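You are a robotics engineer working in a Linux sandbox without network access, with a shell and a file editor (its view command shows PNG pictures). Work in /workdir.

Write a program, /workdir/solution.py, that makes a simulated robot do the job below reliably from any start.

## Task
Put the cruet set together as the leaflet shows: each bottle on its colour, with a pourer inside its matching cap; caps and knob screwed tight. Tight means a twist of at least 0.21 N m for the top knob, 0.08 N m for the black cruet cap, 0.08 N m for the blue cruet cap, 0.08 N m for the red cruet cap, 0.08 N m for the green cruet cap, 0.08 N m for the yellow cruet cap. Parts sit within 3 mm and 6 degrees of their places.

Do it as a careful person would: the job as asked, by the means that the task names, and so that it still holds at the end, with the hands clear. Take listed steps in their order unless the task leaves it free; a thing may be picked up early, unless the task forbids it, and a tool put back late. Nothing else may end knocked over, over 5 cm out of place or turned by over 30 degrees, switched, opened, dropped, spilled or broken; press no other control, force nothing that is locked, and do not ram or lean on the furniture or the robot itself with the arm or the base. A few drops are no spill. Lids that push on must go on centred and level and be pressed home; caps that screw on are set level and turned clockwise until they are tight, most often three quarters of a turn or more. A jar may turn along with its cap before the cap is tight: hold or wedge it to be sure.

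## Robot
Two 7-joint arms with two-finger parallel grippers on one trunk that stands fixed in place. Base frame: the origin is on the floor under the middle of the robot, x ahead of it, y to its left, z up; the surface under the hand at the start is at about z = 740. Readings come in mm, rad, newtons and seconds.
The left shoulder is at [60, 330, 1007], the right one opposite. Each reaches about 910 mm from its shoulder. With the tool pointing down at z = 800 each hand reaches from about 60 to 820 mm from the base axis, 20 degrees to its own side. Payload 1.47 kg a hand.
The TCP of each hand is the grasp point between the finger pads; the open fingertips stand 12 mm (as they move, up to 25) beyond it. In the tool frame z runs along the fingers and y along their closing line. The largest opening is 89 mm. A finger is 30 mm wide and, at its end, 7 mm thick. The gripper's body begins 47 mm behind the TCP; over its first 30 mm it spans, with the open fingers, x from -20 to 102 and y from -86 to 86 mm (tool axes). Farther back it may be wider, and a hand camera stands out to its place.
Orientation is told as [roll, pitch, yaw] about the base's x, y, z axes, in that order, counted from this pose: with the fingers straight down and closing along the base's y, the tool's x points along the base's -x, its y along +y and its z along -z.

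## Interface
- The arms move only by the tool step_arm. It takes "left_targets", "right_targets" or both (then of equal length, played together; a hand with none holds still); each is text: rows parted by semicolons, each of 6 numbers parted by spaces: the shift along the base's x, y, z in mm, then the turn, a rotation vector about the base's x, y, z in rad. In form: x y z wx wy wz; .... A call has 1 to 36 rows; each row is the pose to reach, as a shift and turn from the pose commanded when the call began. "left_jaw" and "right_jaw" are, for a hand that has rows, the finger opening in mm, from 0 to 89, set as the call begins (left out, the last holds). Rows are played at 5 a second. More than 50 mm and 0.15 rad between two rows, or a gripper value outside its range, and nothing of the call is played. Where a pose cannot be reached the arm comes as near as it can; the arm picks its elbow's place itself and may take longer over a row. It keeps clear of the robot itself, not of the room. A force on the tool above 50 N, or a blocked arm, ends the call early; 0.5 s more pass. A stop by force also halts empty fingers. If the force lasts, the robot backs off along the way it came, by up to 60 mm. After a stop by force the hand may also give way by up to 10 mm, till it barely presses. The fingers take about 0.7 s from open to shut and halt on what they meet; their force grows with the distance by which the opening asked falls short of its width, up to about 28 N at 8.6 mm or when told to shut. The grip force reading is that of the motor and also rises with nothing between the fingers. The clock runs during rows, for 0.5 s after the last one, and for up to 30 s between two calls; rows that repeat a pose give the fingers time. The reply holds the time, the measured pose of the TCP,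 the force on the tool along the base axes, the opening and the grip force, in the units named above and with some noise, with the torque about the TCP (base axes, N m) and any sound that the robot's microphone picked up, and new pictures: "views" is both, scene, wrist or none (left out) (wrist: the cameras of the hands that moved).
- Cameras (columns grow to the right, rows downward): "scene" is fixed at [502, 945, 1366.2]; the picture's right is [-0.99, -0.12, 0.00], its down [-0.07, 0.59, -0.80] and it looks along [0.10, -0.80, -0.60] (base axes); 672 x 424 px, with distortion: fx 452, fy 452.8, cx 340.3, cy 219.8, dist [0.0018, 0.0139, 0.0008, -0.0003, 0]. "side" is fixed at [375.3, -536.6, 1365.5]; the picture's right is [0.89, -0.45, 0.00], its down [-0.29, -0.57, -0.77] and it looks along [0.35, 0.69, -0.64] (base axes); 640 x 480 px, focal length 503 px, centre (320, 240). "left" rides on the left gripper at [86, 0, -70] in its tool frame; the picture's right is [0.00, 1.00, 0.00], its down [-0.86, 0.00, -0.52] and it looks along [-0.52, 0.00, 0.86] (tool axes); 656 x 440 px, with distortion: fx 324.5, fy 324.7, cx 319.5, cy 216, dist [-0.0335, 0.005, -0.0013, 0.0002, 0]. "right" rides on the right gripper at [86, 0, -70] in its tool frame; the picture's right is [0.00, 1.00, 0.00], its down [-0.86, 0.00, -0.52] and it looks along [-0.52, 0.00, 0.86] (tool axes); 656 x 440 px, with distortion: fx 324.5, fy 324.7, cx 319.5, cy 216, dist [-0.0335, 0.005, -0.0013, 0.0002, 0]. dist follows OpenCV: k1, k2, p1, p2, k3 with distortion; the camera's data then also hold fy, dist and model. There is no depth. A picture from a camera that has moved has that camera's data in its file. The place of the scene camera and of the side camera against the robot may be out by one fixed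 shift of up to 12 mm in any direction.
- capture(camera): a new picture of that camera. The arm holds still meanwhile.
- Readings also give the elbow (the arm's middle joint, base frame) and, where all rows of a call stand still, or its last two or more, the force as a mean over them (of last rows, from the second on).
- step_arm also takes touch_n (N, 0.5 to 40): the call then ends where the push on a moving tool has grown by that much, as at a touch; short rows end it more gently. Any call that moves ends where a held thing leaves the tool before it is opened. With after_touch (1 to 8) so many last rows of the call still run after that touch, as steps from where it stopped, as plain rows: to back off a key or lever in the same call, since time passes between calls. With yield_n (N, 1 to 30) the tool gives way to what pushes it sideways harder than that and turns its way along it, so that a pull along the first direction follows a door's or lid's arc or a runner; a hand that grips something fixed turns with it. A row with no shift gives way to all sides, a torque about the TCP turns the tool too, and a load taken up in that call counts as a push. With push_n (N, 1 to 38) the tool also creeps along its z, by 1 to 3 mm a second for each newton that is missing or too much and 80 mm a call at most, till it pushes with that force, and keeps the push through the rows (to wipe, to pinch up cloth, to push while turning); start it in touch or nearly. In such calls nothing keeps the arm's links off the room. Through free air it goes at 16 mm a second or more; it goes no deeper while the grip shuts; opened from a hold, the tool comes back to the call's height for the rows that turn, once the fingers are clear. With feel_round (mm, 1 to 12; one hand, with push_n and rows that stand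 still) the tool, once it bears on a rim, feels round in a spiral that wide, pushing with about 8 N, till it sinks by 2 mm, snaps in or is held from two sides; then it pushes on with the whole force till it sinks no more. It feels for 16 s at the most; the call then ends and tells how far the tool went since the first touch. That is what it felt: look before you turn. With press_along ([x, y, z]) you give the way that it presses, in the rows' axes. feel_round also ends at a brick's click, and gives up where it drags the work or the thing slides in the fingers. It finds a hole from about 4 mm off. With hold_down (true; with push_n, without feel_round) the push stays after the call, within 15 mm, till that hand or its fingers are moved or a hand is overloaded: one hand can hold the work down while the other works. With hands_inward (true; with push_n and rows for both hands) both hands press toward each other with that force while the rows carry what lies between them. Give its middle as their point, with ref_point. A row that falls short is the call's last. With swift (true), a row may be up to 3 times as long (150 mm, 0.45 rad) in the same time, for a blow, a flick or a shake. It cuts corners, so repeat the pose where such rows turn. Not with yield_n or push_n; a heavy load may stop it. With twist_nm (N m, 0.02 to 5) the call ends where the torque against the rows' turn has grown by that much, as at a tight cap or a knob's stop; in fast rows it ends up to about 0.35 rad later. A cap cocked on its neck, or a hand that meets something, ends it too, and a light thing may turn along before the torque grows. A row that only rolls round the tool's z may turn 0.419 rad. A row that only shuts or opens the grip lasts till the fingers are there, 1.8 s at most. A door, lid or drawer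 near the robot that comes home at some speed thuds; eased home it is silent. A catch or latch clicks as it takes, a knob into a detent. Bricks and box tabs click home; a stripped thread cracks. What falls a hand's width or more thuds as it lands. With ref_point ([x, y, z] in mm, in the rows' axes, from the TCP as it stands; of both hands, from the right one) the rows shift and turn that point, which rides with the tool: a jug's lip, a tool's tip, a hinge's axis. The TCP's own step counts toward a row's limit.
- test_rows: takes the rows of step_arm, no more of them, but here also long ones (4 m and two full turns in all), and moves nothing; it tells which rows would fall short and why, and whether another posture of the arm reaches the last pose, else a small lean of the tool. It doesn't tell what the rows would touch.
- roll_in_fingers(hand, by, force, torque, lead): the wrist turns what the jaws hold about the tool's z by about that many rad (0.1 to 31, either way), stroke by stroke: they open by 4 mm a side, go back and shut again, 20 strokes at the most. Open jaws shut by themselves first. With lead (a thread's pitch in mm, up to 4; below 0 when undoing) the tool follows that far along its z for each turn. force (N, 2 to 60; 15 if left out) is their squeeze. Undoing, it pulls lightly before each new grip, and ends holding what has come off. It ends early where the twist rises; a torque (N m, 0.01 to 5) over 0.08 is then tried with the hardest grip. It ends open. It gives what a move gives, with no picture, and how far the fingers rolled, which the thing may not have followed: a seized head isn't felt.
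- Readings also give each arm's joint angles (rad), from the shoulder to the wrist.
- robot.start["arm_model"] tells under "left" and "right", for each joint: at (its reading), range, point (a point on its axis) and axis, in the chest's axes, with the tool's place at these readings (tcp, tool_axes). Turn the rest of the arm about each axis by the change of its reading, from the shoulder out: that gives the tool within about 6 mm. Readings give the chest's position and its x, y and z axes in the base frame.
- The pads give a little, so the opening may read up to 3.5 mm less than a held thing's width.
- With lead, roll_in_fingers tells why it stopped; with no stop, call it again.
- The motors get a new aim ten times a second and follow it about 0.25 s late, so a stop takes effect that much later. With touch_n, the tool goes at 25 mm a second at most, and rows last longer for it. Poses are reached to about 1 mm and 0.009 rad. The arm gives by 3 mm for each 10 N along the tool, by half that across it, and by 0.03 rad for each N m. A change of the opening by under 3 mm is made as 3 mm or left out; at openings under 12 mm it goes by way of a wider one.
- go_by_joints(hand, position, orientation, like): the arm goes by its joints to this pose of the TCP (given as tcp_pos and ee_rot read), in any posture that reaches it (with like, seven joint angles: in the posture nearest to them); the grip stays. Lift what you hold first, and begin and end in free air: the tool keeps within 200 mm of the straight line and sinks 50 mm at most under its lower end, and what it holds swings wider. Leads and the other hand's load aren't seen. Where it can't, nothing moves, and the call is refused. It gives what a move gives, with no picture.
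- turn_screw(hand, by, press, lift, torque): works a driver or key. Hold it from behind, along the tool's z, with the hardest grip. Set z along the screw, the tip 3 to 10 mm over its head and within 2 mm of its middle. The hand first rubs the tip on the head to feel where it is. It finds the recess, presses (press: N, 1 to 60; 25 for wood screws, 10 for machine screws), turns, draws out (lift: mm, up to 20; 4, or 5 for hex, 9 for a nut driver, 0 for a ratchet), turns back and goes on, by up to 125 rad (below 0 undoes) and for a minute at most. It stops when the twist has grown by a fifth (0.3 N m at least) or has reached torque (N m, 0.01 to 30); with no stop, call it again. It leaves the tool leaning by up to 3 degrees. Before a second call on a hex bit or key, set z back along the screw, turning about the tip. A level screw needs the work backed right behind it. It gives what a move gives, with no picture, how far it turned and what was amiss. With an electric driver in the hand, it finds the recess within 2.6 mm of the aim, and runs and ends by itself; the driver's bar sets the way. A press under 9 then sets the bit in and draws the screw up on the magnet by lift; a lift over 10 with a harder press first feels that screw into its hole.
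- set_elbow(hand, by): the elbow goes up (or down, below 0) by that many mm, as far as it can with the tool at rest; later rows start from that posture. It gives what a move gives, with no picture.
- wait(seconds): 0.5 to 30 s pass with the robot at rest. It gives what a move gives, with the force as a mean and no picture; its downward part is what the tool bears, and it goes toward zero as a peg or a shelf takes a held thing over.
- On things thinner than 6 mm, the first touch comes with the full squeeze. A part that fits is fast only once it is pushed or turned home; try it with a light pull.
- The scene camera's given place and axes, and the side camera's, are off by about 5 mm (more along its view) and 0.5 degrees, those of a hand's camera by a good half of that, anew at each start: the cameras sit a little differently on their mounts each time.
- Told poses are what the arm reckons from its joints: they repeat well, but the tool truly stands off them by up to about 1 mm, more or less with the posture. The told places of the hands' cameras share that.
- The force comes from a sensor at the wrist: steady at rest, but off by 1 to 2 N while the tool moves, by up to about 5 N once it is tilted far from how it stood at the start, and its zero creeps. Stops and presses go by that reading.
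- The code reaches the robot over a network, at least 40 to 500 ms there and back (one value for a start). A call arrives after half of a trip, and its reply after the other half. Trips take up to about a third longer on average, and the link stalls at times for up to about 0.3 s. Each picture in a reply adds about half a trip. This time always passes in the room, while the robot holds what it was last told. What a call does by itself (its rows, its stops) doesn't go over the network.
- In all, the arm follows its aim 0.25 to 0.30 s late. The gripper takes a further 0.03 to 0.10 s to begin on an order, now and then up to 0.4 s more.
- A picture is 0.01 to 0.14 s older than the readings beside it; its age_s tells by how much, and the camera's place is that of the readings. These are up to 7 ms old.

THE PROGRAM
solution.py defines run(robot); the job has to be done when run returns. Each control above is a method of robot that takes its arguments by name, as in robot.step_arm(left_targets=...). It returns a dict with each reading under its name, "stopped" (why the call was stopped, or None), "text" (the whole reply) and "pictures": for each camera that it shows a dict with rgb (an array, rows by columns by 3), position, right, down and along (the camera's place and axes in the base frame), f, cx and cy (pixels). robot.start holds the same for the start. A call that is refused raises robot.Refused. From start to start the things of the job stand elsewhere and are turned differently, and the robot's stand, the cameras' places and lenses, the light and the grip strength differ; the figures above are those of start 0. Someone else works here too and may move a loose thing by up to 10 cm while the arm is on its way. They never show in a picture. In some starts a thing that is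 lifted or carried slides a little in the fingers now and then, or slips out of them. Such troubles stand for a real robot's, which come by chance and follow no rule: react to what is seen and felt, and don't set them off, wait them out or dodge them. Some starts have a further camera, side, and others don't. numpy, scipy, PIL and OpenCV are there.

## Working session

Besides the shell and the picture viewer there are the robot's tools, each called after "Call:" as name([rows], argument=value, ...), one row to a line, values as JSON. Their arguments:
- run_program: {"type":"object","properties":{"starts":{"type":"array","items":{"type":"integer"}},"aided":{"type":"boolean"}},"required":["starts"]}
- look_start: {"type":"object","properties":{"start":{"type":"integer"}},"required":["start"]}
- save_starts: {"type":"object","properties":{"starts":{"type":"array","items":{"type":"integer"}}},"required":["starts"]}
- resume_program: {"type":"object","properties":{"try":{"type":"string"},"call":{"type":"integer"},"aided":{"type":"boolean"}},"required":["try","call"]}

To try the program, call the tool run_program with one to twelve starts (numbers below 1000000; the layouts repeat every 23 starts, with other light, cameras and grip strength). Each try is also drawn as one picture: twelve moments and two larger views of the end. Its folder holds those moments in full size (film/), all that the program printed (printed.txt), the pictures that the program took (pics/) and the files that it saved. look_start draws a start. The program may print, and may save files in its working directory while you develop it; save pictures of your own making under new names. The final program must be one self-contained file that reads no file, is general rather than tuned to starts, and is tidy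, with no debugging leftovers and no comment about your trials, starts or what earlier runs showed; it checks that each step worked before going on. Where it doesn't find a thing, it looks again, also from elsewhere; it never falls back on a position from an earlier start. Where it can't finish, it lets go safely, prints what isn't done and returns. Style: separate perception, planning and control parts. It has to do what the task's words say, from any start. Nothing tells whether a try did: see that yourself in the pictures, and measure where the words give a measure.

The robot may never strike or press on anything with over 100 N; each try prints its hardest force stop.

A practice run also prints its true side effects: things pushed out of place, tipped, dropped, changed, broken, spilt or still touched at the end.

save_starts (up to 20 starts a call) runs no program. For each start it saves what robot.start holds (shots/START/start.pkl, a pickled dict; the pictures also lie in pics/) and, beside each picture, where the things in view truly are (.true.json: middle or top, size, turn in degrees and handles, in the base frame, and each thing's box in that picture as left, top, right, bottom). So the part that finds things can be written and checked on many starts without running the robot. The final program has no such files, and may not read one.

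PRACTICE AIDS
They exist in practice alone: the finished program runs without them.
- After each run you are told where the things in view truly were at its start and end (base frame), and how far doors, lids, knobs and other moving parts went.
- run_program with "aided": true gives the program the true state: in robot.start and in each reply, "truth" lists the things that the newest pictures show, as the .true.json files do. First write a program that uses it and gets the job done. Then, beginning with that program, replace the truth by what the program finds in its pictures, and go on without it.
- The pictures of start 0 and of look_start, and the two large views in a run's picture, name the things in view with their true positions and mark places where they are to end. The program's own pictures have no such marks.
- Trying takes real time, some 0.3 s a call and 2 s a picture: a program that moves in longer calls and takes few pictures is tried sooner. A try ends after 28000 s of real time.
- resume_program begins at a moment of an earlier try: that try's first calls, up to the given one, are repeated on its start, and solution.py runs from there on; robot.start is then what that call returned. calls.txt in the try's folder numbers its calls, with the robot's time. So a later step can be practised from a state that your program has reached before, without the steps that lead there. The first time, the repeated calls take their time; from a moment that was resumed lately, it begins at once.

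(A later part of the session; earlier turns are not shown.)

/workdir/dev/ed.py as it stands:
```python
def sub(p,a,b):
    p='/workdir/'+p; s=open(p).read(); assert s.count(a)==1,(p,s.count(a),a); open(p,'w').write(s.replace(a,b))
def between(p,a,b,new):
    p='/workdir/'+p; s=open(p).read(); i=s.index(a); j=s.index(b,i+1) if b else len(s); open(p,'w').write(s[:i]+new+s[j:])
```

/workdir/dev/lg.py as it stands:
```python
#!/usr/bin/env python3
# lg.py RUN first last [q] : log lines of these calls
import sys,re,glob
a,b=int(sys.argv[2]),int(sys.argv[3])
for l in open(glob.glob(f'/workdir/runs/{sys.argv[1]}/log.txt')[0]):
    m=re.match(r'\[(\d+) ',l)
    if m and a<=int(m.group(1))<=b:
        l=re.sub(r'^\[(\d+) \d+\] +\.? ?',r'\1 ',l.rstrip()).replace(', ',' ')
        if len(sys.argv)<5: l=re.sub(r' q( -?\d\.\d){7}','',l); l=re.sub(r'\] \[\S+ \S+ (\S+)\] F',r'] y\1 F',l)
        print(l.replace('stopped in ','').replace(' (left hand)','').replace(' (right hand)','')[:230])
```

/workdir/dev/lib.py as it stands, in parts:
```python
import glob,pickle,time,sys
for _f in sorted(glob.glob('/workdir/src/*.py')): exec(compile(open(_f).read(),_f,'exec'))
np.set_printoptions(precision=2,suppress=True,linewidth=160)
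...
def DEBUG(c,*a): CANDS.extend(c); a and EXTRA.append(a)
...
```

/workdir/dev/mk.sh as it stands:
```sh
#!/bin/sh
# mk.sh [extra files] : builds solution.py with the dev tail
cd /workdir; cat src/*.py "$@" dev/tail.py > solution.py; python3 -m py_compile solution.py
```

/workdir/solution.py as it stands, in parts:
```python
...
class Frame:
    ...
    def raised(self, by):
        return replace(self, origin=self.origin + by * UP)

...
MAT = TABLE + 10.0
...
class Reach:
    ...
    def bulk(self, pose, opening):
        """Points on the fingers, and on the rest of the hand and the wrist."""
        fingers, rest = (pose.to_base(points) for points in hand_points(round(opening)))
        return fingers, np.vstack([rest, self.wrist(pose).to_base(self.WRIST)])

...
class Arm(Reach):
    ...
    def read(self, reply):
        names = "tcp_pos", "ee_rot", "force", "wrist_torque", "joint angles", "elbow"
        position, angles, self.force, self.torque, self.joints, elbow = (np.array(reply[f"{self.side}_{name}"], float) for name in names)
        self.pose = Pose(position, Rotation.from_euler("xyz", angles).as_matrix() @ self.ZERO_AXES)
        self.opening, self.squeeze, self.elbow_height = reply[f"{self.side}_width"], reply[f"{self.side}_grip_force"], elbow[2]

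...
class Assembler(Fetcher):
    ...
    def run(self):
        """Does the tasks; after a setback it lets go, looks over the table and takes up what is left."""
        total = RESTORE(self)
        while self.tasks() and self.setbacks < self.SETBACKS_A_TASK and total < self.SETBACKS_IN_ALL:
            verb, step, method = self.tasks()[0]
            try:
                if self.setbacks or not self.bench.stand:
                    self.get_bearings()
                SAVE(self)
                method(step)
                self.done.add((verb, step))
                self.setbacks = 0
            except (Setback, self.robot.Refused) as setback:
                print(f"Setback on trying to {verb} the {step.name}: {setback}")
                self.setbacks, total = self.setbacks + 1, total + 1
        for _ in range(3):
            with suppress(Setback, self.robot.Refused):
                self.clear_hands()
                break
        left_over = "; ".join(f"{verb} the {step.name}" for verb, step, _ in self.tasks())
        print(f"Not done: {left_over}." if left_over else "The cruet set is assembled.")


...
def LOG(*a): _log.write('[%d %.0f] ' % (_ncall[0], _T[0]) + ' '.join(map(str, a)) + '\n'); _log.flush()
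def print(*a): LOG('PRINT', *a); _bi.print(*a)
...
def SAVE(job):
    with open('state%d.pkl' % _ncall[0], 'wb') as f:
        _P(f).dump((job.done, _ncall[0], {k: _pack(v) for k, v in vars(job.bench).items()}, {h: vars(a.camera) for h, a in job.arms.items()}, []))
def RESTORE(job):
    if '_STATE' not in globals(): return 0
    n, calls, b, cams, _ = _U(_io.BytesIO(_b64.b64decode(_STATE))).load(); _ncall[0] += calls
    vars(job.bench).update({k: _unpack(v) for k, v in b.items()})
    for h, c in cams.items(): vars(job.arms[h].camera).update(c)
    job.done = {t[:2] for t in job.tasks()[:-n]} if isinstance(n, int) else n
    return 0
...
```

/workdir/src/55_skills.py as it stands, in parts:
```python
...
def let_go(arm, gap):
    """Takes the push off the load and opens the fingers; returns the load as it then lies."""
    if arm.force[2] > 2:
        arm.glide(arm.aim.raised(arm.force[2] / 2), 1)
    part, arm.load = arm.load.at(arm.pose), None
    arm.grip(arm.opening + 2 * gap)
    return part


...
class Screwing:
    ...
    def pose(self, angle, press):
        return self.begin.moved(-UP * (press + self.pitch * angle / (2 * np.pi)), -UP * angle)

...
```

```bash
cd /workdir; sed -n '/GRASP/,$p' runs/031*/log.txt | cut -c1-130 | grep -v test | head -32
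```

```text
[55 111] GRASP left 7.3 43 [555.3 -19.2 795.2  -0.7   0.   -0. ] final
[56 113]   . l 9 jaw=43 [555.3, -19.1, 822.9] [-0.002, 0.0, 2.485] F [0.2, 0.2, -0.1] T [-0.03, 0.03, 0.0] w 42.9 q 0.3 0.6 0.4 1.
[57 116]   . l 6 touch_n=4 [555.7, -19.2, 795.0] [-0.002, 0.0, 2.485] F [-0.1, 0.0, -0.2] T [0.0, -0.02, -0.01] w 42.9 q 0.3 0.7 0
[58 117]   . l 1 jaw=0 [555.6, -19.5, 795.4] [-0.002, 0.0, 2.484] F [-0.3, -0.3, -0.1] T [-0.03, 0.01, -0.03] w 30.7 q 0.3 0.7 0.4
[59 119]   . l 4  [556.0, -18.7, 803.1] [0.003, -0.004, 2.489] F [1.2, 1.2, -8.3] T [-0.03, -0.01, 0.02] w 30.7 q 0.3 0.7 0.4 1.6 
[60 120]   . l 4  [554.9, -19.7, 795.8] [0.0, -0.004, 2.485] F [0.1, 0.2, -7.1] T [0.0, 0.03, -0.04] w 30.3 q 0.3 0.7 0.4 1.6 -0.3
[61 121]   . l 1 jaw=38.3 [555.2, -19.4, 795.9] [0.0, -0.004, 2.485] F [0.1, -0.1, -0.3] T [0.01, 0.01, -0.01] w 38.9 q 0.3 0.7 0.
[62 123]   . l 6 touch_n=4 [555.6, -19.5, 781.4] [0.0, -0.006, 2.485] F [0.4, -0.1, -0.1] T [0.01, 0.06, -0.01] w 38.9 q 0.3 0.7 0
[63 124]   . l 1 jaw=0 [555.2, -19.7, 782.1] [0.002, -0.004, 2.484] F [-0.7, -1.3, 0.4] T [0.02, 0.05, -0.03] w 30.3 q 0.3 0.7 0.4
[64 127]   . l 12  [554.6, -20.9, 781.7] [-0.042, 0.002, 2.485] F [-0.1, -0.4, -0.3] T [-0.09, 0.13, 0.0] w 30.3 q 0.4 0.7 0.3 1.6
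[65 131]   . l 12  [553.7, -21.6, 782.1] [-0.086, -0.002, 2.492] F [0.6, -0.8, -2.6] T [-0.18, 0.07, 0.08] w 30.3 q 0.4 0.7 0.3 1.
[66 134]   . l 12  [553.3, -22.6, 782.1] [-0.131, -0.003, 2.494] F [-0.4, -0.6, -3.5] T [-0.32, 0.23, 0.08] w 30.7 q 0.4 0.7 0.3 1
[67 137]   . l 12  [551.8, -23.8, 782.7] [-0.178, -0.004, 2.492] F [-1.8, 3.0, -2.8] T [-0.45, 0.27, 0.09] w 30.7 q 0.5 0.7 0.3 1.
[68 140]   . l 12  [550.8, -25.0, 783.3] [-0.225, 0.002, 2.492] F [-2.1, 3.1, -2.8] T [-0.28, 0.18, 0.08] w 30.7 q 0.5 0.7 0.2 1.6
[69 143]   . l 12  [549.4, -27.0, 784.1] [-0.281, -0.002, 2.484] F [-1.4, -0.1, -6.9] T [-0.11, -0.06, -0.09] w 30.3 q 0.5 0.7 0.2
[70 146]   . l 12  [548.5, -28.0, 784.6] [-0.33, -0.005, 2.484] F [-1.6, -0.9, -6.8] T [-0.09, 0.07, -0.12] w 30.3 q 0.6 0.7 0.2 1
[71 150]   . l 12  [548.3, -30.1, 785.2] [-0.386, 0.002, 2.489] F [-0.5, -0.6, -0.8] T [0.0, -0.09, -0.04] w 30.3 q 0.6 0.7 0.2 1.
[72 153]   . l 12  [547.1, -31.1, 785.3] [-0.434, -0.001, 2.487] F [-0.7, -0.6, -1.0] T [0.05, -0.11, -0.04] w 30.3 q 0.7 0.7 0.1 
[73 154]   . l 4  [547.5, -30.8, 792.9] [-0.434, -0.001, 2.487] F [-0.8, 0.3, -1.2] T [0.0, -0.15, -0.06] w 30.3 q 0.7 0.7 0.2 1.6
[74 157]   . l 9  [555.9, -19.6, 799.6] [0.0, 0.0, 2.486] F [-0.1, -0.2, -0.3] T [0.04, -0.02, -0.01] w 30.3 q 0.3 0.7 0.4 1.6 -0.
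[74 157] PRINT the blue cap sat tight on the mat
[75 157]   . view 2
[77 160]   . l 12  [354.5, -35.2, 819.1] [0.0, 0.009, 2.093] F [0.3, -0.4, -0.7] T [0.05, 0.05, -0.01] w 30.0 q 0.3 0.3 0.6 2.2 -0
[78 162]   . l 1 touch_n=4 [354.9, -35.3, 786.6] [0.0, 0.009, 2.093] F [0.1, -0.2, -0.4] T [0.03, 0.01, -0.01] w 30.0 q 0.4 0.3 0.
[79 166]   . l 17 touch_n=2.5 [354.9, -35.9, 771.0] [0.0, 0.009, 2.093] F [0.2, 0.1, -0.4] T [-0.03, 0.03, 0.0] w 30.0 q 0.4 0.4 0
[80 167]   . l 1 jaw=42 [354.4, -35.2, 771.3] [0.0, 0.009, 2.093] F [-0.3, 0.3, -0.3] T [-0.03, -0.05, -0.01] w 42.2 q 0.4 0.4 0.5
[81 173]   . l 29  [330.1, 521.0, 970.3] [0.0, -0.004, -2.532] F [-0.2, -0.1, 0.0] T [0.02, -0.04, -0.01] w 42.2 q -0.5 -0.5 -0.1 
[81 173] END cpu 1
```

```bash
cd /workdir; cat > tmp/e.py <<'EOF'
exec(open('/workdir/dev/ed.py').read())
sub('src/55_skills.py','''    load = arm.load
    load = replace(load, pose=load.pose.raised(max(-14, MAT + 6 - arm.bulk(load.pose, load.width)[0][:, 2].min())))
''','''    room = arm.bulk(arm.pose, arm.opening)[0][:, 2].min() - MAT
    load = replace(arm.load, pose=arm.load.pose.raised(-np.clip(room - 6, 0, 14)))
''')
EOF
python3 tmp/e.py
cat > dev/final.py <<'EOF'
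"""Builds the clean solution (to the path given, default solution.py)."""
import glob,re,sys,py_compile
s=''.join(open(f).read() for f in sorted(glob.glob('/workdir/src/*.py')))
s=''.join(l for l in s.splitlines(True) if not re.match(r'\s*(LOG|SAVE|DEBUG)\(',l)).replace('RESTORE(self)','0')
out=sys.argv[1] if len(sys.argv)>1 else '/workdir/solution.py'
open(out,'w').write(s.rstrip()+'\n'); py_compile.compile(out,doraise=True)
print(len(s.splitlines()),'lines', re.findall(r'.*\b(?:LOG|SAVE|DEBUG|near\(|brief|truth).*',s))
EOF
python3 dev/final.py tmp/final.py; python3 -m pyflakes tmp/final.py 2>&1 | head; dev/mk.sh; cat dev/sm.py
```

```text
2263 lines []
python3.13: No module named pyflakes
#!/usr/bin/env python3
# sm.py RUN [from] : one line per step
import sys,re,glob
for f in sorted(glob.glob(f'/workdir/runs/{sys.argv[1]}/log.txt')):
    a=int(sys.argv[2]) if len(sys.argv)>2 else 0; out='\n'+f.split('/')[-2]; last=''
    for l in open(f):
        m=re.match(r'\[(\d+) \d+\] +(\S+) ?(.*)',l)
        if not m: out+='\n'+l.rstrip()[:150]; continue
        n,k,r=int(m[1]),m[2],m[3]
        if n<a: continue
        nums=lambda s:[float(x) for x in re.findall(r'-?\d+\.?\d*(?:e[-+]\d+)?',s)]
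        if k=='====': out+=f' |{n} '+r.replace('FIT ','').replace('TIGHTEN ','T').replace(' sleeve','').replace(' bottle','B').replace(' cap','C').replace('pourer','P')
        elif k=='INSPECT':
            x,y=(nums(s) for s in r.split('->'))
            d=y and ((x[0]-y[0])**2+(x[1]-y[1])**2)**.5
            out+=' I(none)' if not y else ' I(%.0f t%d %.2f)'%(d,y[3],y[5]) if d>3 or y[3]>3 or y[5]<.42 else ''
        elif k=='GRASP': out+='' if 'final' in r else ' '+r[0].upper()
        elif k=='INHAND': x=nums(r); out+=' H%.0f'%x[0] if abs(x[0])>.1 else ' h'
        elif k=='NECK': x=nums(r); out+=' N(%.1f %.1f %.2f)'%tuple(x) if x[2]<.45 or x[0]**2+x[1]**2>4 else ''
        elif k=='CHECK': x=nums(r); out+=' C(%.1f %.1f %.1f %.2f)'%tuple(x) if x[3]<.33 or x[0]**2+x[1]**2+x[2]**2>7 else ''
        elif k=='FAULT': out+=' *%s*'%r.split()[0]
        elif k=='GUARD': out+=' G'+r.split()[0]
        elif k in('BORNE','PROUD','AHEAD'): out+=' %s%.2f'%(k[0],nums(r)[0]) if k!='PROUD' or abs(nums(r)[0])>.8 else ''
        elif k=='.' and ' by=' in r: out+=' e'
        elif k=='PRINT': out+=f' !!{n} '+r.split(': ',1)[-1].replace('the ','')[:70]
        elif k=='SURVEY': out+=' S%d/%d'%tuple(nums(r)[7:5:-1])
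        elif k=='REFUSED': out+=f' REFUSED{n}'
        elif k=='.' and 'feel_round' in r: out+=f' FEEL{n}'
        elif k=='.' and 'heard' in r: out+=f' {n}'+re.search('heard[^\']*',r)[0][6:]
        elif k=='.' and 'fall short' in r: out+=' x'
        elif k=='END': out+=' END '+l[1:l.index(']')]+' '+r
    print(re.sub(r' \|\d+ \w+( [LR])?(?= \|)','',re.sub(r'(\|\d+ (?:short|guard)[^|]*?) h h',r'\1 h',out).replace(' h |',' |')))
```

Call:
run_program(starts=[12,13,14,15,16,17])

```text
start 12: the program ran to its end; ended at 2271 s after 1119 calls; force stops 0; side effects: none; picture: runs/032_start12/film.png
truly, at the start (base frame, mm): cruet stand middle [585.0, 150.0, 815.0], turned -90.0 degrees; short sleeve middle [492.0, 484.0, 768.0], turned -90.0 degrees; long sleeve middle [509.0, 549.0, 773.0], turned 20.0 degrees; ring guard middle [674.0, 357.0, 760.0], turned -15.0 degrees; black banded cruet middle [642.0, -73.0, 798.0], turned 147.0 degrees; pourer middle [514.0, -128.0, 763.0], turned -171.0 degrees; blue banded cruet middle [557.0, 7.0, 798.0], turned 92.0 degrees; pourer middle [591.0, -139.0, 763.0], turned -5.0 degrees; red banded cruet middle [740.0, 91.0, 788.0], turned 178.0 degrees; pourer middle [633.0, -180.0, 763.0], turned 3.0 degrees; green banded cruet middle [565.0, -95.0, 798.0], turned -90.0 degrees; pourer middle [707.0, -162.0, 763.0], turned 65.0 degrees; yellow banded cruet middle [649.0, 9.0, 798.0], turned 26.0 degrees; pourer middle [550.0, -239.0, 763.0], turned -68.0 degrees; top knob middle [510.0, 325.0, 763.0], turned 90.0 degrees; black cruet cap middle [732.0, -48.0, 766.0], turned -35.0 degrees
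truly, at the end (base frame, mm): cruet stand middle [398.0, 158.0, 815.0], turned -67.0 degrees; short sleeve middle [397.0, 158.0, 774.0], turned -88.0 degrees; long sleeve middle [398.0, 158.0, 845.0], turned 25.0 degrees; ring guard middle [399.0, 152.0, 802.0], turned 5.0 degrees; black banded cruet middle [346.0, 135.0, 804.0], turned -161.0 degrees; pourer middle [403.0, 100.0, 855.0], turned 167.0 degrees; blue banded cruet middle [403.0, 100.0, 804.0], turned 52.0 degrees; red banded cruet middle [455.0, 146.0, 804.0], turned -158.0 degrees; pourer middle [360.0, 202.0, 855.0], turned 23.0 degrees; green banded cruet middle [428.0, 208.0, 804.0], turned -47.0 degrees; pourer middle [346.0, 135.0, 855.0], turned 134.0 degrees; yellow banded cruet middle [360.0, 202.0, 804.0], turned 9.0 degrees; top knob middle [398.0, 158.0, 891.0], turned 70.0 degrees; black cruet cap middle [346.0, 135.0, 857.0], turned 36.0 degrees; blue cruet cap middle [403.0, 100.0, 857.0], turned -90.0 degrees; red cruet cap middle [455.0, 146.0, 857.0], turned -42.0 degrees
Setback on trying to make ready for the short sleeve: the stand is not where it was
The cruet set is assembled.

start 13: the program ran to its end; ended at 2507 s after 1118 calls; force stops 0; side effects: none; picture: runs/032_start13/film.png
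truly, at the start (base frame, mm): cruet stand middle [585.0, 100.0, 815.0], turned -90.0 degrees; short sleeve middle [446.0, 302.0, 749.0], turned -94.0 degrees; long sleeve middle [538.0, 504.0, 749.0], turned -1.0 degrees; ring guard middle [694.0, 315.0, 760.0], turned -84.0 degrees; black banded cruet middle [470.0, -134.0, 798.0], turned 8.0 degrees; pourer middle [730.0, -292.0, 763.0], turned -73.0 degrees; blue banded cruet middle [548.0, -35.0, 798.0], turned -17.0 degrees; pourer middle [774.0, -233.0, 753.0], turned -174.0 degrees; red banded cruet middle [727.0, 117.0, 788.0], turned 135.0 degrees; pourer middle [593.0, -209.0, 763.0], turned -67.0 degrees; green banded cruet middle [541.0, -117.0, 798.0], turned 76.0 degrees; pourer middle [635.0, -208.0, 763.0], turned 113.0 degrees; yellow banded cruet middle [615.0, -70.0, 798.0], turned -90.0 degrees; pourer middle [610.0, -156.0, 763.0], turned -51.0 degrees; top knob middle [510.0, 275.0, 763.0], turned 90.0 degrees; black cruet cap middle [688.0, -157.0, 766.0], turned -147.0 degrees
truly, at the end (base frame, mm): cruet stand middle [421.0, 102.0, 815.0], turned -67.0 degrees; short sleeve middle [421.0, 102.0, 774.0], turned -22.0 degrees; long sleeve middle [422.0, 102.0, 845.0], turned -121.0 degrees; ring guard middle [416.0, 100.0, 802.0], turned -66.0 degrees; black banded cruet middle [369.0, 79.0, 804.0], turned -49.0 degrees; pourer middle [368.0, 78.0, 855.0], turned -78.0 degrees; blue banded cruet middle [427.0, 43.0, 804.0], turned -50.0 degrees; pourer middle [382.0, 146.0, 855.0], turned -142.0 degrees; red banded cruet middle [479.0, 89.0, 804.0], turned 134.0 degrees; pourer middle [479.0, 89.0, 855.0], turned -7.0 degrees; green banded cruet middle [451.0, 153.0, 804.0], turned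 121.0 degrees; pourer middle [451.0, 153.0, 855.0], turned -165.0 degrees; yellow banded cruet middle [382.0, 146.0, 804.0], turned -92.0 degrees; pourer middle [427.0, 44.0, 855.0], turned -42.0 degrees; top knob middle [421.0, 102.0, 891.0], turned 79.0 degrees; black cruet cap middle [369.0, 79.0, 857.0], turned -169.0 degrees
The cruet set is assembled.

start 14: the program ran to its end; ended at 2416 s after 1085 calls; force stops 0; side effects: none; picture: runs/032_start14/film.png
truly, at the start (base frame, mm): cruet stand middle [514.0, 312.0, 815.0], turned 96.0 degrees; short sleeve middle [557.0, 486.0, 768.0], turned 88.0 degrees; long sleeve middle [426.0, 584.0, 749.0], turned -89.0 degrees; ring guard middle [622.0, 638.0, 760.0], turned 90.0 degrees; black banded cruet middle [687.0, 47.0, 798.0], turned 105.0 degrees; pourer middle [623.0, 90.0, 763.0], turned 136.0 degrees; blue banded cruet middle [515.0, 130.0, 798.0], turned -90.0 degrees; pourer middle [798.0, 37.0, 750.0], turned 106.0 degrees; red banded cruet middle [747.0, 348.0, 788.0], turned -121.0 degrees; pourer middle [499.0, -46.0, 763.0], turned 41.0 degrees; green banded cruet middle [559.0, 20.0, 798.0], turned 28.0 degrees; pourer middle [517.0, 77.0, 763.0], turned 121.0 degrees; yellow banded cruet middle [622.0, 161.0, 798.0], turned 135.0 degrees; pourer middle [573.0, 92.0, 763.0], turned -5.0 degrees; top knob middle [655.0, 464.0, 763.0], turned 175.0 degrees; black cruet cap middle [784.0, -107.0, 755.0], turned 90.0 degrees
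truly, at the end (base frame, mm): cruet stand middle [426.0, 320.0, 815.0], turned 149.0 degrees; short sleeve middle [426.0, 320.0, 774.0], turned 113.0 degrees; long sleeve middle [426.0, 320.0, 845.0], turned -58.0 degrees; ring guard middle [432.0, 319.0, 802.0], turned 77.0 degrees; black banded cruet middle [457.0, 369.0, 804.0], turned -142.0 degrees; pourer middle [483.0, 307.0, 855.0], turned 163.0 degrees; blue banded cruet middle [387.0, 364.0, 804.0], turned 21.0 degrees; red banded cruet middle [373.0, 297.0, 804.0], turned -83.0 degrees; pourer middle [432.0, 263.0, 855.0], turned 106.0 degrees; green banded cruet middle [432.0, 263.0, 804.0], turned 95.0 degrees; pourer middle [387.0, 363.0, 855.0], turned -126.0 degrees; yellow banded cruet middle [483.0, 307.0, 804.0], turned 150.0 degrees; pourer middle [373.0, 296.0, 855.0], turned 50.0 degrees; top knob middle [426.0, 320.0, 891.0], turned -150.0 degrees; black cruet cap middle [457.0, 369.0, 857.0], turned -119.0 degrees; blue cruet cap middle [387.0, 364.0, 857.0], turned -163.0 degrees
The cruet set is assembled.

start 15: the program ran to its end; ended at 2206 s after 1058 calls; force stops 0; side effects: none; picture: runs/032_start15/film.png
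truly, at the start (base frame, mm): cruet stand middle [585.0, 250.0, 815.0], turned -90.0 degrees; short sleeve middle [640.0, 606.0, 768.0], turned -18.0 degrees; long sleeve middle [520.0, 599.0, 783.0], turned -178.0 degrees; ring guard middle [675.0, 460.0, 760.0], turned 102.0 degrees; black banded cruet middle [633.0, 8.0, 798.0], turned -134.0 degrees; pourer middle [437.0, 2.0, 750.0], turned 82.0 degrees; blue banded cruet middle [515.0, 80.0, 798.0], turned -90.0 degrees; pourer middle [499.0, 1.0, 763.0], turned 135.0 degrees; red banded cruet middle [732.0, 196.0, 788.0], turned 4.0 degrees; pourer middle [639.0, -90.0, 763.0], turned 117.0 degrees; green banded cruet middle [565.0, 5.0, 798.0], turned -90.0 degrees; pourer middle [712.0, -30.0, 763.0], turned 22.0 degrees; yellow banded cruet middle [624.0, 114.0, 798.0], turned -58.0 degrees; pourer middle [755.0, -9.0, 763.0], turned -131.0 degrees; top knob middle [510.0, 425.0, 763.0], turned 90.0 degrees; black cruet cap middle [560.0, -122.0, 766.0], turned 36.0 degrees
truly, at the end (base frame, mm): cruet stand middle [399.0, 255.0, 815.0], turned -67.0 degrees; short sleeve middle [400.0, 255.0, 774.0], turned -13.0 degrees; long sleeve middle [400.0, 255.0, 845.0], turned 174.0 degrees; ring guard middle [405.0, 254.0, 802.0], turned 77.0 degrees; black banded cruet middle [347.0, 233.0, 804.0], turned -110.0 degrees; pourer middle [347.0, 233.0, 855.0], turned 62.0 degrees; blue banded cruet middle [404.0, 197.0, 804.0], turned -142.0 degrees; pourer middle [404.0, 197.0, 855.0], turned -160.0 degrees; red banded cruet middle [456.0, 241.0, 804.0], turned -70.0 degrees; pourer middle [456.0, 241.0, 855.0], turned 127.0 degrees; green banded cruet middle [430.0, 304.0, 804.0], turned -63.0 degrees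; pourer middle [430.0, 304.0, 855.0], turned 43.0 degrees; yellow banded cruet middle [361.0, 300.0, 804.0], turned -97.0 degrees; pourer middle [361.0, 300.0, 855.0], turned -106.0 degrees; top knob middle [399.0, 255.0, 891.0], turned 71.0 degrees; black cruet cap middle [347.0, 233.0, 857.0], turned 80.0 degrees
Setback on trying to fit the pourer: the right arm fell short of a pose
The cruet set is assembled.

start 16: the program ran to its end; ended at 2190 s after 1070 calls; force stops 0; side effects: none; picture: runs/032_start16/film.png
truly, at the start (base frame, mm): cruet stand middle [605.0, 200.0, 815.0], turned -94.0 degrees; short sleeve middle [546.0, 468.0, 768.0], turned 22.0 degrees; long sleeve middle [620.0, 574.0, 773.0], turned 145.0 degrees; ring guard middle [672.0, 429.0, 760.0], turned 179.0 degrees; black banded cruet middle [639.0, -41.0, 798.0], turned -10.0 degrees; pourer middle [720.0, -66.0, 763.0], turned -82.0 degrees; blue banded cruet middle [515.0, 30.0, 798.0], turned -90.0 degrees; pourer middle [490.0, -161.0, 763.0], turned -116.0 degrees; red banded cruet middle [741.0, 93.0, 788.0], turned -95.0 degrees; pourer middle [515.0, -120.0, 763.0], turned 159.0 degrees; green banded cruet middle [496.0, -34.0, 798.0], turned -44.0 degrees; pourer middle [593.0, -92.0, 763.0], turned -150.0 degrees; yellow banded cruet middle [651.0, 27.0, 798.0], turned -55.0 degrees; pourer middle [646.0, -113.0, 763.0], turned 4.0 degrees; top knob middle [510.0, 375.0, 763.0], turned 90.0 degrees; black cruet cap middle [538.0, -204.0, 766.0], turned 86.0 degrees
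truly, at the end (base frame, mm): cruet stand middle [423.0, 203.0, 815.0], turned -67.0 degrees; short sleeve middle [423.0, 203.0, 774.0], turned -4.0 degrees; long sleeve middle [423.0, 203.0, 845.0], turned 141.0 degrees; ring guard middle [426.0, 207.0, 802.0], turned 149.0 degrees; black banded cruet middle [371.0, 180.0, 804.0], turned 29.0 degrees; pourer middle [371.0, 180.0, 855.0], turned -23.0 degrees; blue banded cruet middle [429.0, 145.0, 804.0], turned -154.0 degrees; pourer middle [478.0, 190.0, 855.0], turned -90.0 degrees; red banded cruet middle [479.0, 190.0, 804.0], turned -97.0 degrees; pourer middle [429.0, 145.0, 855.0], turned 117.0 degrees; green banded cruet middle [453.0, 253.0, 804.0], turned 21.0 degrees; pourer middle [453.0, 253.0, 855.0], turned -94.0 degrees; yellow banded cruet middle [384.0, 247.0, 804.0], turned -81.0 degrees; pourer middle [384.0, 247.0, 855.0], turned 16.0 degrees; top knob middle [423.0, 203.0, 891.0], turned 74.0 degrees; black cruet cap middle [371.0, 180.0, 857.0], turned 151.0 degrees
Setback on trying to fit the yellow cap: the left hand shut to 0 mm instead of 31 mm
The cruet set is assembled.

start 17: the program ran to its end; ended at 2407 s after 1125 calls; force stops 0; side effects: none; picture: runs/032_start17/film.png
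truly, at the start (base frame, mm): cruet stand middle [585.0, 150.0, 815.0], turned -90.0 degrees; short sleeve middle [535.0, 370.0, 768.0], turned -142.0 degrees; long sleeve middle [472.0, 387.0, 783.0], turned -22.0 degrees; ring guard middle [629.0, 495.0, 760.0], turned -170.0 degrees; black banded cruet middle [654.0, -95.0, 798.0], turned -124.0 degrees; pourer middle [639.0, -147.0, 763.0], turned 176.0 degrees; blue banded cruet middle [549.0, 11.0, 798.0], turned 42.0 degrees; pourer middle [555.0, -170.0, 763.0], turned -90.0 degrees; red banded cruet middle [729.0, 157.0, 788.0], turned -27.0 degrees; pourer middle [492.0, -56.0, 763.0], turned -166.0 degrees; green banded cruet middle [538.0, -111.0, 798.0], turned 64.0 degrees; pourer middle [795.0, -222.0, 750.0], turned 81.0 degrees; yellow banded cruet middle [650.0, -20.0, 798.0], turned 65.0 degrees; pourer middle [694.0, -172.0, 763.0], turned 125.0 degrees; top knob middle [510.0, 325.0, 763.0], turned 90.0 degrees; black cruet cap middle [757.0, -118.0, 766.0], turned 104.0 degrees
truly, at the end (base frame, mm): cruet stand middle [413.0, 148.0, 815.0], turned -67.0 degrees; short sleeve middle [413.0, 148.0, 774.0], turned -154.0 degrees; long sleeve middle [412.0, 148.0, 845.0], turned -12.0 degrees; ring guard middle [415.0, 154.0, 802.0], turned 149.0 degrees; black banded cruet middle [360.0, 127.0, 804.0], turned -90.0 degrees; pourer middle [443.0, 198.0, 855.0], turned -109.0 degrees; blue banded cruet middle [418.0, 91.0, 804.0], turned -12.0 degrees; pourer middle [470.0, 134.0, 855.0], turned -19.0 degrees; red banded cruet middle [470.0, 135.0, 804.0], turned -31.0 degrees; pourer middle [418.0, 91.0, 855.0], turned 164.0 degrees; green banded cruet middle [443.0, 198.0, 804.0],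 turned 113.0 degrees; pourer middle [360.0, 126.0, 855.0], turned -105.0 degrees; yellow banded cruet middle [375.0, 193.0, 804.0], turned 22.0 degrees; pourer middle [375.0, 192.0, 855.0], turned 76.0 degrees; top knob middle [413.0, 148.0, 891.0], turned 85.0 degrees; black cruet cap middle [360.0, 127.0, 857.0], turned 145.0 degrees
Setback on trying to make ready for the short sleeve: the stand slipped
The cruet set is assembled.
```

```bash
cd /workdir; dev/sm.py '032*'; ls runs/032_start12; ls runs/032_start12/film; du -sh runs; df -h . | tail -1
```

```text
032_start12 S19/19 !!39 stand is not where it was S19/19 |86 short h 105 thud |108 guard h G0.6 |132 long h h h h FEEL159 |169 knob h P6.20 |206 Tknob B0.42 G0.2 |276 blueB h P1.00 |694 redC I(1 t91 0.79) L |809 yellowC I(1 t90 0.79) R I(1 t90 0.76) R |946 TredC A0.70 A-0.00 B0.14 |980 TgreenC A1.26 A0.00 B0.16 |1014 TyellowC A1.26 A-0.00 B0.14 |1048 TblackC A1.26 A0.00 B0.15 |1082 TblueC A1.26 A-0.00 B0.14 !!1119 The cruet set is assembled. END 1119 2271 cpu 152

032_start13 S19/19 |59 short I(1 t90 0.70) R |103 guard h G1.2 |127 long I(66 t90 0.80) L |172 knob h P5.80 |208 Tknob B0.31 G1.1 |365 yellowB R e |411 blackB e |805 yellowC I(0 t90 0.78) R I(0 t89 0.79) R |942 TredC A0.84 A-0.00 B0.15 |980 TgreenC A1.25 A0.00 B0.14 |1013 TyellowC A1.26 A0.00 B0.15 |1046 TblackC A1.26 A-0.00 B0.16 |1080 TblueC A1.25 A-0.00 B0.14 !!1118 The cruet set is assembled. END 1118 2507 cpu 121

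032_start14 S19/19 |58 short h 77 thud |80 guard h G1.3 G0.1 |112 long I(66 t90 0.79) L |156 knob h P6.00 |193 Tknob B0.38 G0.1 |352 yellowB e |527 P I(1 t73 0.48) L I(1 t73 0.49) R |630 redC I(33 t89 0.71) L |789 blackC I(33 t90 0.56) R I(1 t179 0.65) L I(7 t89 0.70) R I(3 t0 0.71) h P5.50 |872 TyellowC A0.31 A-0.00 B0.14 |908 TblackC A1.25 A0.01 B0.02 B0.01 B0.00 B0.03 B0.04 B0.02 B0.03 B0.16 |978 TblueC A1.27 A0.00 B0.14 |1013 TredC A1.26 A0.01 B0.15 |1046 TgreenC A1.27 A0.00 B0.31 !!1085 The cruet set is assembled. END 1085 2416 cpu 145

032_start15 S19/19 |81 guard e h G-0.3 |131 knob h P6.30 |167 Tknob B0.32 G-0.6 |239 blueB h P0.90 |265 redB L h P0.90 |307 greenB h P0.90 |334 yellowB h P1.00 |362 blackB e |501 P !!504 right arm fell short of a pose S7/7 |531 P P-4.00 R |588 P I(1 t73 0.47) L |883 TredC A0.79 A-0.00 B0.14 |919 TgreenC A1.26 A-0.00 B0.15 |952 TyellowC A1.25 A0.00 B0.14 |986 TblackC A1.26 A0.00 B0.15 |1022 TblueC A1.26 A0.00 B0.14 !!1058 The cruet set is assembled. END 1058 2206 cpu 134

032_start16 S19/19 |81 guard h G1.7 G0.2 |138 knob h P5.70 |174 Tknob B0.40 G0.0 |270 redB L h H-8 |730 yellowC R !!757 left hand shut to 0 mm instead of 31 mm S2/2 |784 yellowC P-4.00 |897 TredC A0.75 A-0.00 B0.14 |934 TgreenC A1.26 A-0.00 B0.14 |967 TyellowC A1.26 A0.00 B0.15 |1000 TblackC A1.26 A0.00 B0.14 |1032 TblueC A1.26 A0.00 B0.14 !!1070 The cruet set is assembled. END 1070 2190 cpu 114

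032_start17 S19/19 !!44 stand slipped S19/19 |104 guard h G4.6 G0.5 |164 knob h P5.80 |200 Tknob B0.31 G0.5 |263 blueB h |600 P I(1 t73 0.45) R I(1 t73 0.44) R e |951 TredC A0.85 A-0.00 B0.15 |987 TgreenC A1.26 A-0.00 B0.15 |1020 TyellowC A1.26 A-0.00 B0.14 |1054 TblackC A1.25 A-0.00 B0.15 |1087 TblueC A1.26 A-0.00 B0.14 !!1125 The cruet set is assembled. END 1125 2407 cpu 143
calls.txt
film
film.png
log.txt
pics
printed.txt
solution.py
state1014.pkl
state1048.pkl
state108.pkl
state1082.pkl
state130.pkl
state132.pkl
state169.pkl
state206.pkl
state274.pkl
state276.pkl
state302.pkl
state344.pkl
state37.pkl
state371.pkl
state399.pkl
state442.pkl
state468.pkl
state510.pkl
state552.pkl
state594.pkl
state636.pkl
state65.pkl
state694.pkl
state752.pkl
state809.pkl
state86.pkl
state889.pkl
state946.pkl
state980.pkl
views.pkl
00_0s.png
01_81s.png
02_139s.png
03_220s.png
04_355s.png
05_541s.png
06_755s.png
07_1037s.png
08_1282s.png
09_1583s.png
10_1851s.png
11_2271s.png
1.6G	runs
/dev/vda        252G  3.3G   78G   4% /
```

View /workdir/runs/032_start15/film.png

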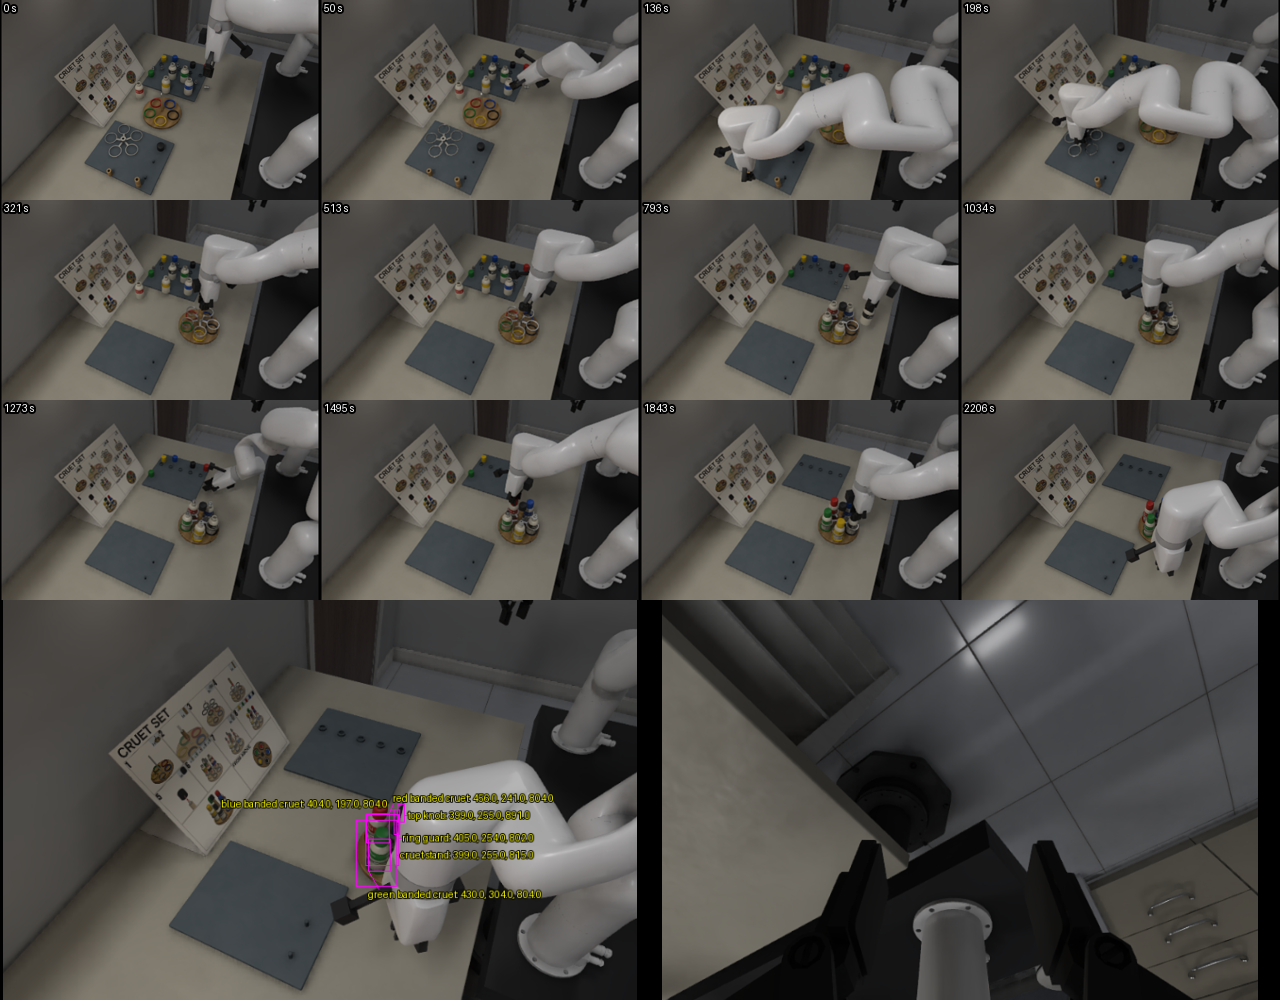

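```bash
cd /workdir; dev/lg.py 032_start12 94 108 | cut -c1-190; echo; dev/lg.py 032_start12 140 165 | cut -c1-170; echo;  dev/lg.py 032_start14 66 79 | cut -c1-190; grep -h CAL runs/032*/log.txt
```

```text
94 l 8 jaw=29.7 [492.1 484.4 824.4] y-2.752 F [-0.2 0.5 -0.1] T [-0.07 -0.02 0.0] w 30.0
95 l 6 touch_n=4 [492.5 484.4 797.2] y-2.752 F [0.1 0.5 -0.2] T [-0.06 0.02 0.0] w 30.0
96 l 1 jaw=0 [492.3 484.3 797.1] y-2.752 F [0.0 0.5 -0.3] T [-0.07 0.01 -0.01] w 17.2
97 l 4  [492.3 484.2 805.1] y-2.752 F [-0.1 0.8 -0.5] T [-0.12 -0.02 -0.01] w 17.2
98 l 17  [361.6 170.2 957.5] y2.67 F [0.1 0.5 -0.4] T [-0.06 0.02 0.0] w 17.2
99 view 37
99 INHAND 0.0 short sleeve(361.6,170.2,910.2 t0 h-49.5 s0.77)
99 STAND stand(401.3,149.9,740.0 t0 h-112.3 s0.94) stand(401.3,149.9,740.0 t0 h-112.3 s0.93)
100 l 7  [401.2 149.3 951.6] y2.672 F [-0.3 0.8 -0.6] T [-0.12 -0.04 -0.01] w 17.2
101 l 1 touch_n=4 [401.5 149.4 944.8] y2.672 F [-0.1 0.7 -0.3] T [-0.09 -0.01 0.0] w 17.2
102 l 36 touch_n=2.5 [401.4 150.0 924.3] y2.672 F [-0.1 0.9 0.2] T [-0.09 0.04 0.0] w 17.2 ['row 18: TOUCH']
103 l 36 touch_n=5 [401.5 149.9 924.2] y2.672 F [-0.1 0.5 -0.4] T [-0.06 0.0 0.0] w 17.2 ['row 3: TOUCH']
104 view 38
104 INHAND 0.0 short sleeve(401.5,149.9,876.9 t0 h-49.4 s0.77)
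104 STAND stand(401.3,150.1,740.0 t0 h-112.3 s0.93) stand(401.3,150.1,740.0 t0 h-112.3 s0.92)
105 l 1 jaw=25.2 [401.5 149.9 924.3] y2.672 F [0.2 0.4 -0.2] T [-0.06 0.03 -0.01] w 25.6 ['heard: thud']
106 l 1  [401.1 150.2 931.6] y2.672 F [0.3 0.9 -0.4] T [-0.13 0.05 -0.01] w 25.6
107 l 3 jaw=89 [370.1 165.8 945.5] y2.658 F [0.3 0.4 -0.4] T [-0.06 0.04 -0.01] w 88.8
108 view 39
108 STAND stand(401.5,150.2,740.0 t0 h-112.3 s0.93) stand(401.5,150.2,740.0 t0 h-112.3 s0.92)
108 CHECK short sleeve [-0.1  0.5  0.5] 0.45
108 ==== FIT guard

140 l 6 jaw=29.7 [509.5 550.3 845.0] y-2.749 F [0.3 0.7 -0.1] T [-0.09 0.04 -0.02] w 29.5
141 l 6 touch_n=4 [509.1 549.6 810.8] y-2.749 F [-0.1 0.2 0.0] T [-0.02 -0.01 0.0] w 29.5
142 l 1 jaw=0 [509.1 549.6 810.9] y-2.749 F [0.0 0.4 0.1] T [-0.06 -0.01 0.0] w 17.2
143 l 4  [508.9 549.8 818.3] y-2.749 F [0.0 0.6 -0.6] T [-0.08 0.0 0.0] w 17.2
144 l 19  [364.6 176.2 980.9] y2.52 F [0.4 0.6 -0.2] T [-0.09 0.05 -0.01] w 17.2
145 view 48
145 INHAND 0.0 long sleeve(364.9,176.3,909.8 t0 h-58.1 s0.84)
145 STAND stand(401.5,150.2,740.0 t0 h-112.3 s0.75) stand(401.6,150.1,740.0 t0 h-112.4 s0.77)
146 l 8  [401.7 150.0 974.9] y-3.141 F [-0.1 0.5 0.1] T [-0.07 -0.01 0.0] w 17.2
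147 l 1 touch_n=4 [401.7 150.1 967.8] y3.142 F [0.5 0.6 -0.8] T [-0.09 0.07 -0.01] w 17.2
148 l 36 touch_n=2.5 [401.6 149.9 948.1] y3.142 F [-0.3 0.4 -0.2] T [-0.07 -0.02 -0.01] w 17.2 ['row 18: TOUCH']
149 l 36 touch_n=5 [401.6 149.9 948.1] y3.142 F [-0.2 0.8 -0.4] T [-0.09 0.01 -0.01] w 17.2 ['row 4: TOUCH']
150 view 49
150 INHAND 0.0 long sleeve(401.6,150.1,877.0 t0 h-22.5 s0.84)
150 STAND stand(401.7,150.1,740.0 t0 h-112.4 s0.78) stand(401.7,150.1,740.0 t0 h-112.4 s0.85)
151 l 4  [401.2 150.4 955.7] y3.142 F [-0.1 0.8 -0.5] T [-0.1 -0.02 0.0] w 17.2
152 l 5  [356.5 150.0 980.6] y3.142 F [0.3 0.5 -0.4] T [-0.07 0.04 -0.01] w 17.2
153 view 50
153 INHAND 0.0 long sleeve(356.5,150.2,909.5 t0 h-22.5 s0.84)
153 STAND stand(401.6,150.2,740.0 t0 h-112.3 s0.76) stand(401.6,150.2,740.0 t0 h-112.3 s0.80)
154 l 7  [402.1 150.5 974.7] y3.142 F [-0.1 0.5 -0.1] T [-0.07 -0.02 -0.01] w 17.2
155 l 1 touch_n=4 [401.7 150.5 968.2] y3.14 F [0.3 0.4 -0.3] T [-0.06 0.05 0.0] w 17.2
156 l 36 touch_n=2.5 [402.0 150.3 948.2] y3.142 F [-0.1 0.6 0.1] T [-0.1 0.01 -0.01] w 17.2 ['row 18: TOUCH']
157 l 36 touch_n=5 [401.9 150.2 948.0] y3.142 F [0.1 0.8 -0.2] T [-0.1 0.06 -0.01] w 17.2 ['row 4: TOUCH']
158 view 51
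158 INHAND 0.0 long sleeve(401.9,150.4,876.9 t0 h-22.5 s0.84)
158 STAND stand(401.7,150.2,740.0 t0 h-112.4 s0.78) stand(401.7,150.1,740.0 t0 h-112.4 s0.85)
159 l 3 feel_round=4 push_n=6 [393.5 155.0 882.7] y3.134 F [-1.8 -5.2 8.0] T [-0.13 0.06 -0.02] w 17.2 ['the left tool went since the first touch: [-7.8 5.0 -0.1]']
160 l 4 touch_n=2.5 [393.4 155.0 882.8] y3.133 F [0.0 0.3 1.0] T [-0.07 -0.01 -0.01] w 17.2 ['row 2: TOUCH']
161 view 52
161 INHAND 0.0 long sleeve(394.1,154.6,811.7 t1 h-23.0 s0.84)
161 STAND stand(394.3,154.2,740.0 t0 h-111.4 s0.77) stand(394.3,154.2,740.0 t0 h-111.4 s0.87)
162 l 1 jaw=25.2 [393.4 155.0 882.7] y3.134 F [0.1 0.5 0.0] T [-0.06 0.0 -0.01] w 25.2
163 l 2  [393.3 155.6 929.3] y3.134 F [-0.1 0.3 0.0] T [-0.04 -0.02 -0.02] w 25.2
164 l 5 jaw=89 [363.0 170.5 945.1] y2.655 F [0.0 0.4 0.0] T [-0.05 -0.01 -0.01] w 88.8
165 view 53
165 STAND stand(394.4,154.1,740.0 t0 h-111.4 s0.76) stand(394.4,154.1,740.0 t0 h-111.4 s0.81)

66 l 7 jaw=29.7 [557.1 485.6 825.4] y-2.881 F [0.2 0.0 0.0] T [0.01 0.04 0.01] w 30.1
67 l 6 touch_n=4 [557.5 485.5 797.6] y-2.881 F [0.1 0.0 0.4] T [0.01 0.03 0.02] w 30.1
68 l 1 jaw=0 [557.3 485.6 797.5] y-2.881 F [0.0 -0.1 0.2] T [0.02 0.02 0.02] w 17.3
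69 l 4  [557.3 485.6 805.2] y-2.881 F [0.1 0.0 0.0] T [0.0 0.03 0.0] w 17.3
70 l 14  [375.1 324.8 957.2] y3.033 F [0.1 0.0 0.1] T [0.01 0.03 0.0] w 17.3
71 view 24
71 INHAND 0.0 short sleeve(375.0,324.5,909.9 t0 h-21.2 s0.81)
71 STAND stand(420.4,319.9,740.0 t0 h77.7 s0.93) stand(420.4,319.9,740.0 t0 h77.7 s0.92)
72 l 7  [420.9 319.3 951.5] y3.033 F [0.0 0.0 0.2] T [0.01 0.0 0.01] w 17.3
73 l 1 touch_n=4 [420.0 319.9 944.5] y3.033 F [-0.2 0.2 0.2] T [-0.01 -0.03 0.01] w 17.3
74 l 36 touch_n=2.5 [420.3 319.8 924.3] y3.033 F [0.1 -0.2 0.3] T [0.02 0.05 0.01] w 17.3 ['row 17: TOUCH']
75 l 36 touch_n=5 [420.5 319.8 924.4] y3.033 F [0.0 -0.1 0.0] T [0.02 0.02 0.0] w 17.3 ['row 4: TOUCH']
76 view 25
76 INHAND 0.0 short sleeve(420.7,320.0,877.1 t0 h-21.2 s0.81)
76 STAND stand(420.3,320.1,740.0 t0 h77.7 s0.92) stand(420.3,320.1,740.0 t0 h77.7 s0.91)
77 l 1 jaw=25.3 [420.5 319.8 924.4] y3.033 F [0.1 -0.2 0.2] T [0.03 0.02 0.0] w 25.2 ['heard: thud']
78 l 1  [420.3 319.8 931.1] y3.033 F [0.1 -0.1 0.1] T [0.02 0.02 0.01] w 25.2
79 l 3 jaw=89 [385.5 321.0 944.6] y3.114 F [0.3 -0.1 0.1] T [0.03 0.04 0.01] w 88.7
[86 176] CAL stand(401.5,150.1,740.0 t0 h-112.3 s0.92) [ 3.1 -4.3 -1.9] [-4.3  9.4  2.5]
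[59 129] CAL stand(419.7,100.5,740.0 t0 h-107.7 s0.93) [-1.  -1.8  2.1] [-4.5  2.2 -0.8]
[58 124] CAL stand(420.2,320.1,740.0 t0 h77.7 s0.91) [ 0.1 -5.7 -1. ] [-0.4  5.8  2.6]
[58 123] CAL stand(400.2,250.8,740.0 t0 h-107.3 s0.92) [-2.4  0.7 -3. ] [ 0.5 -2.1  1.2]
[58 120] CAL stand(419.7,199.9,740.0 t0 h-111.6 s0.93) [ 0.2 -2.9  1.1] [-4.   4.6 -0.3]
[81 174] CAL stand(412.8,148.7,740.0 t0 h-108.8 s0.88) [ 2.6  0.5 -4.6] [ 2.   0.6 -7.2]
```

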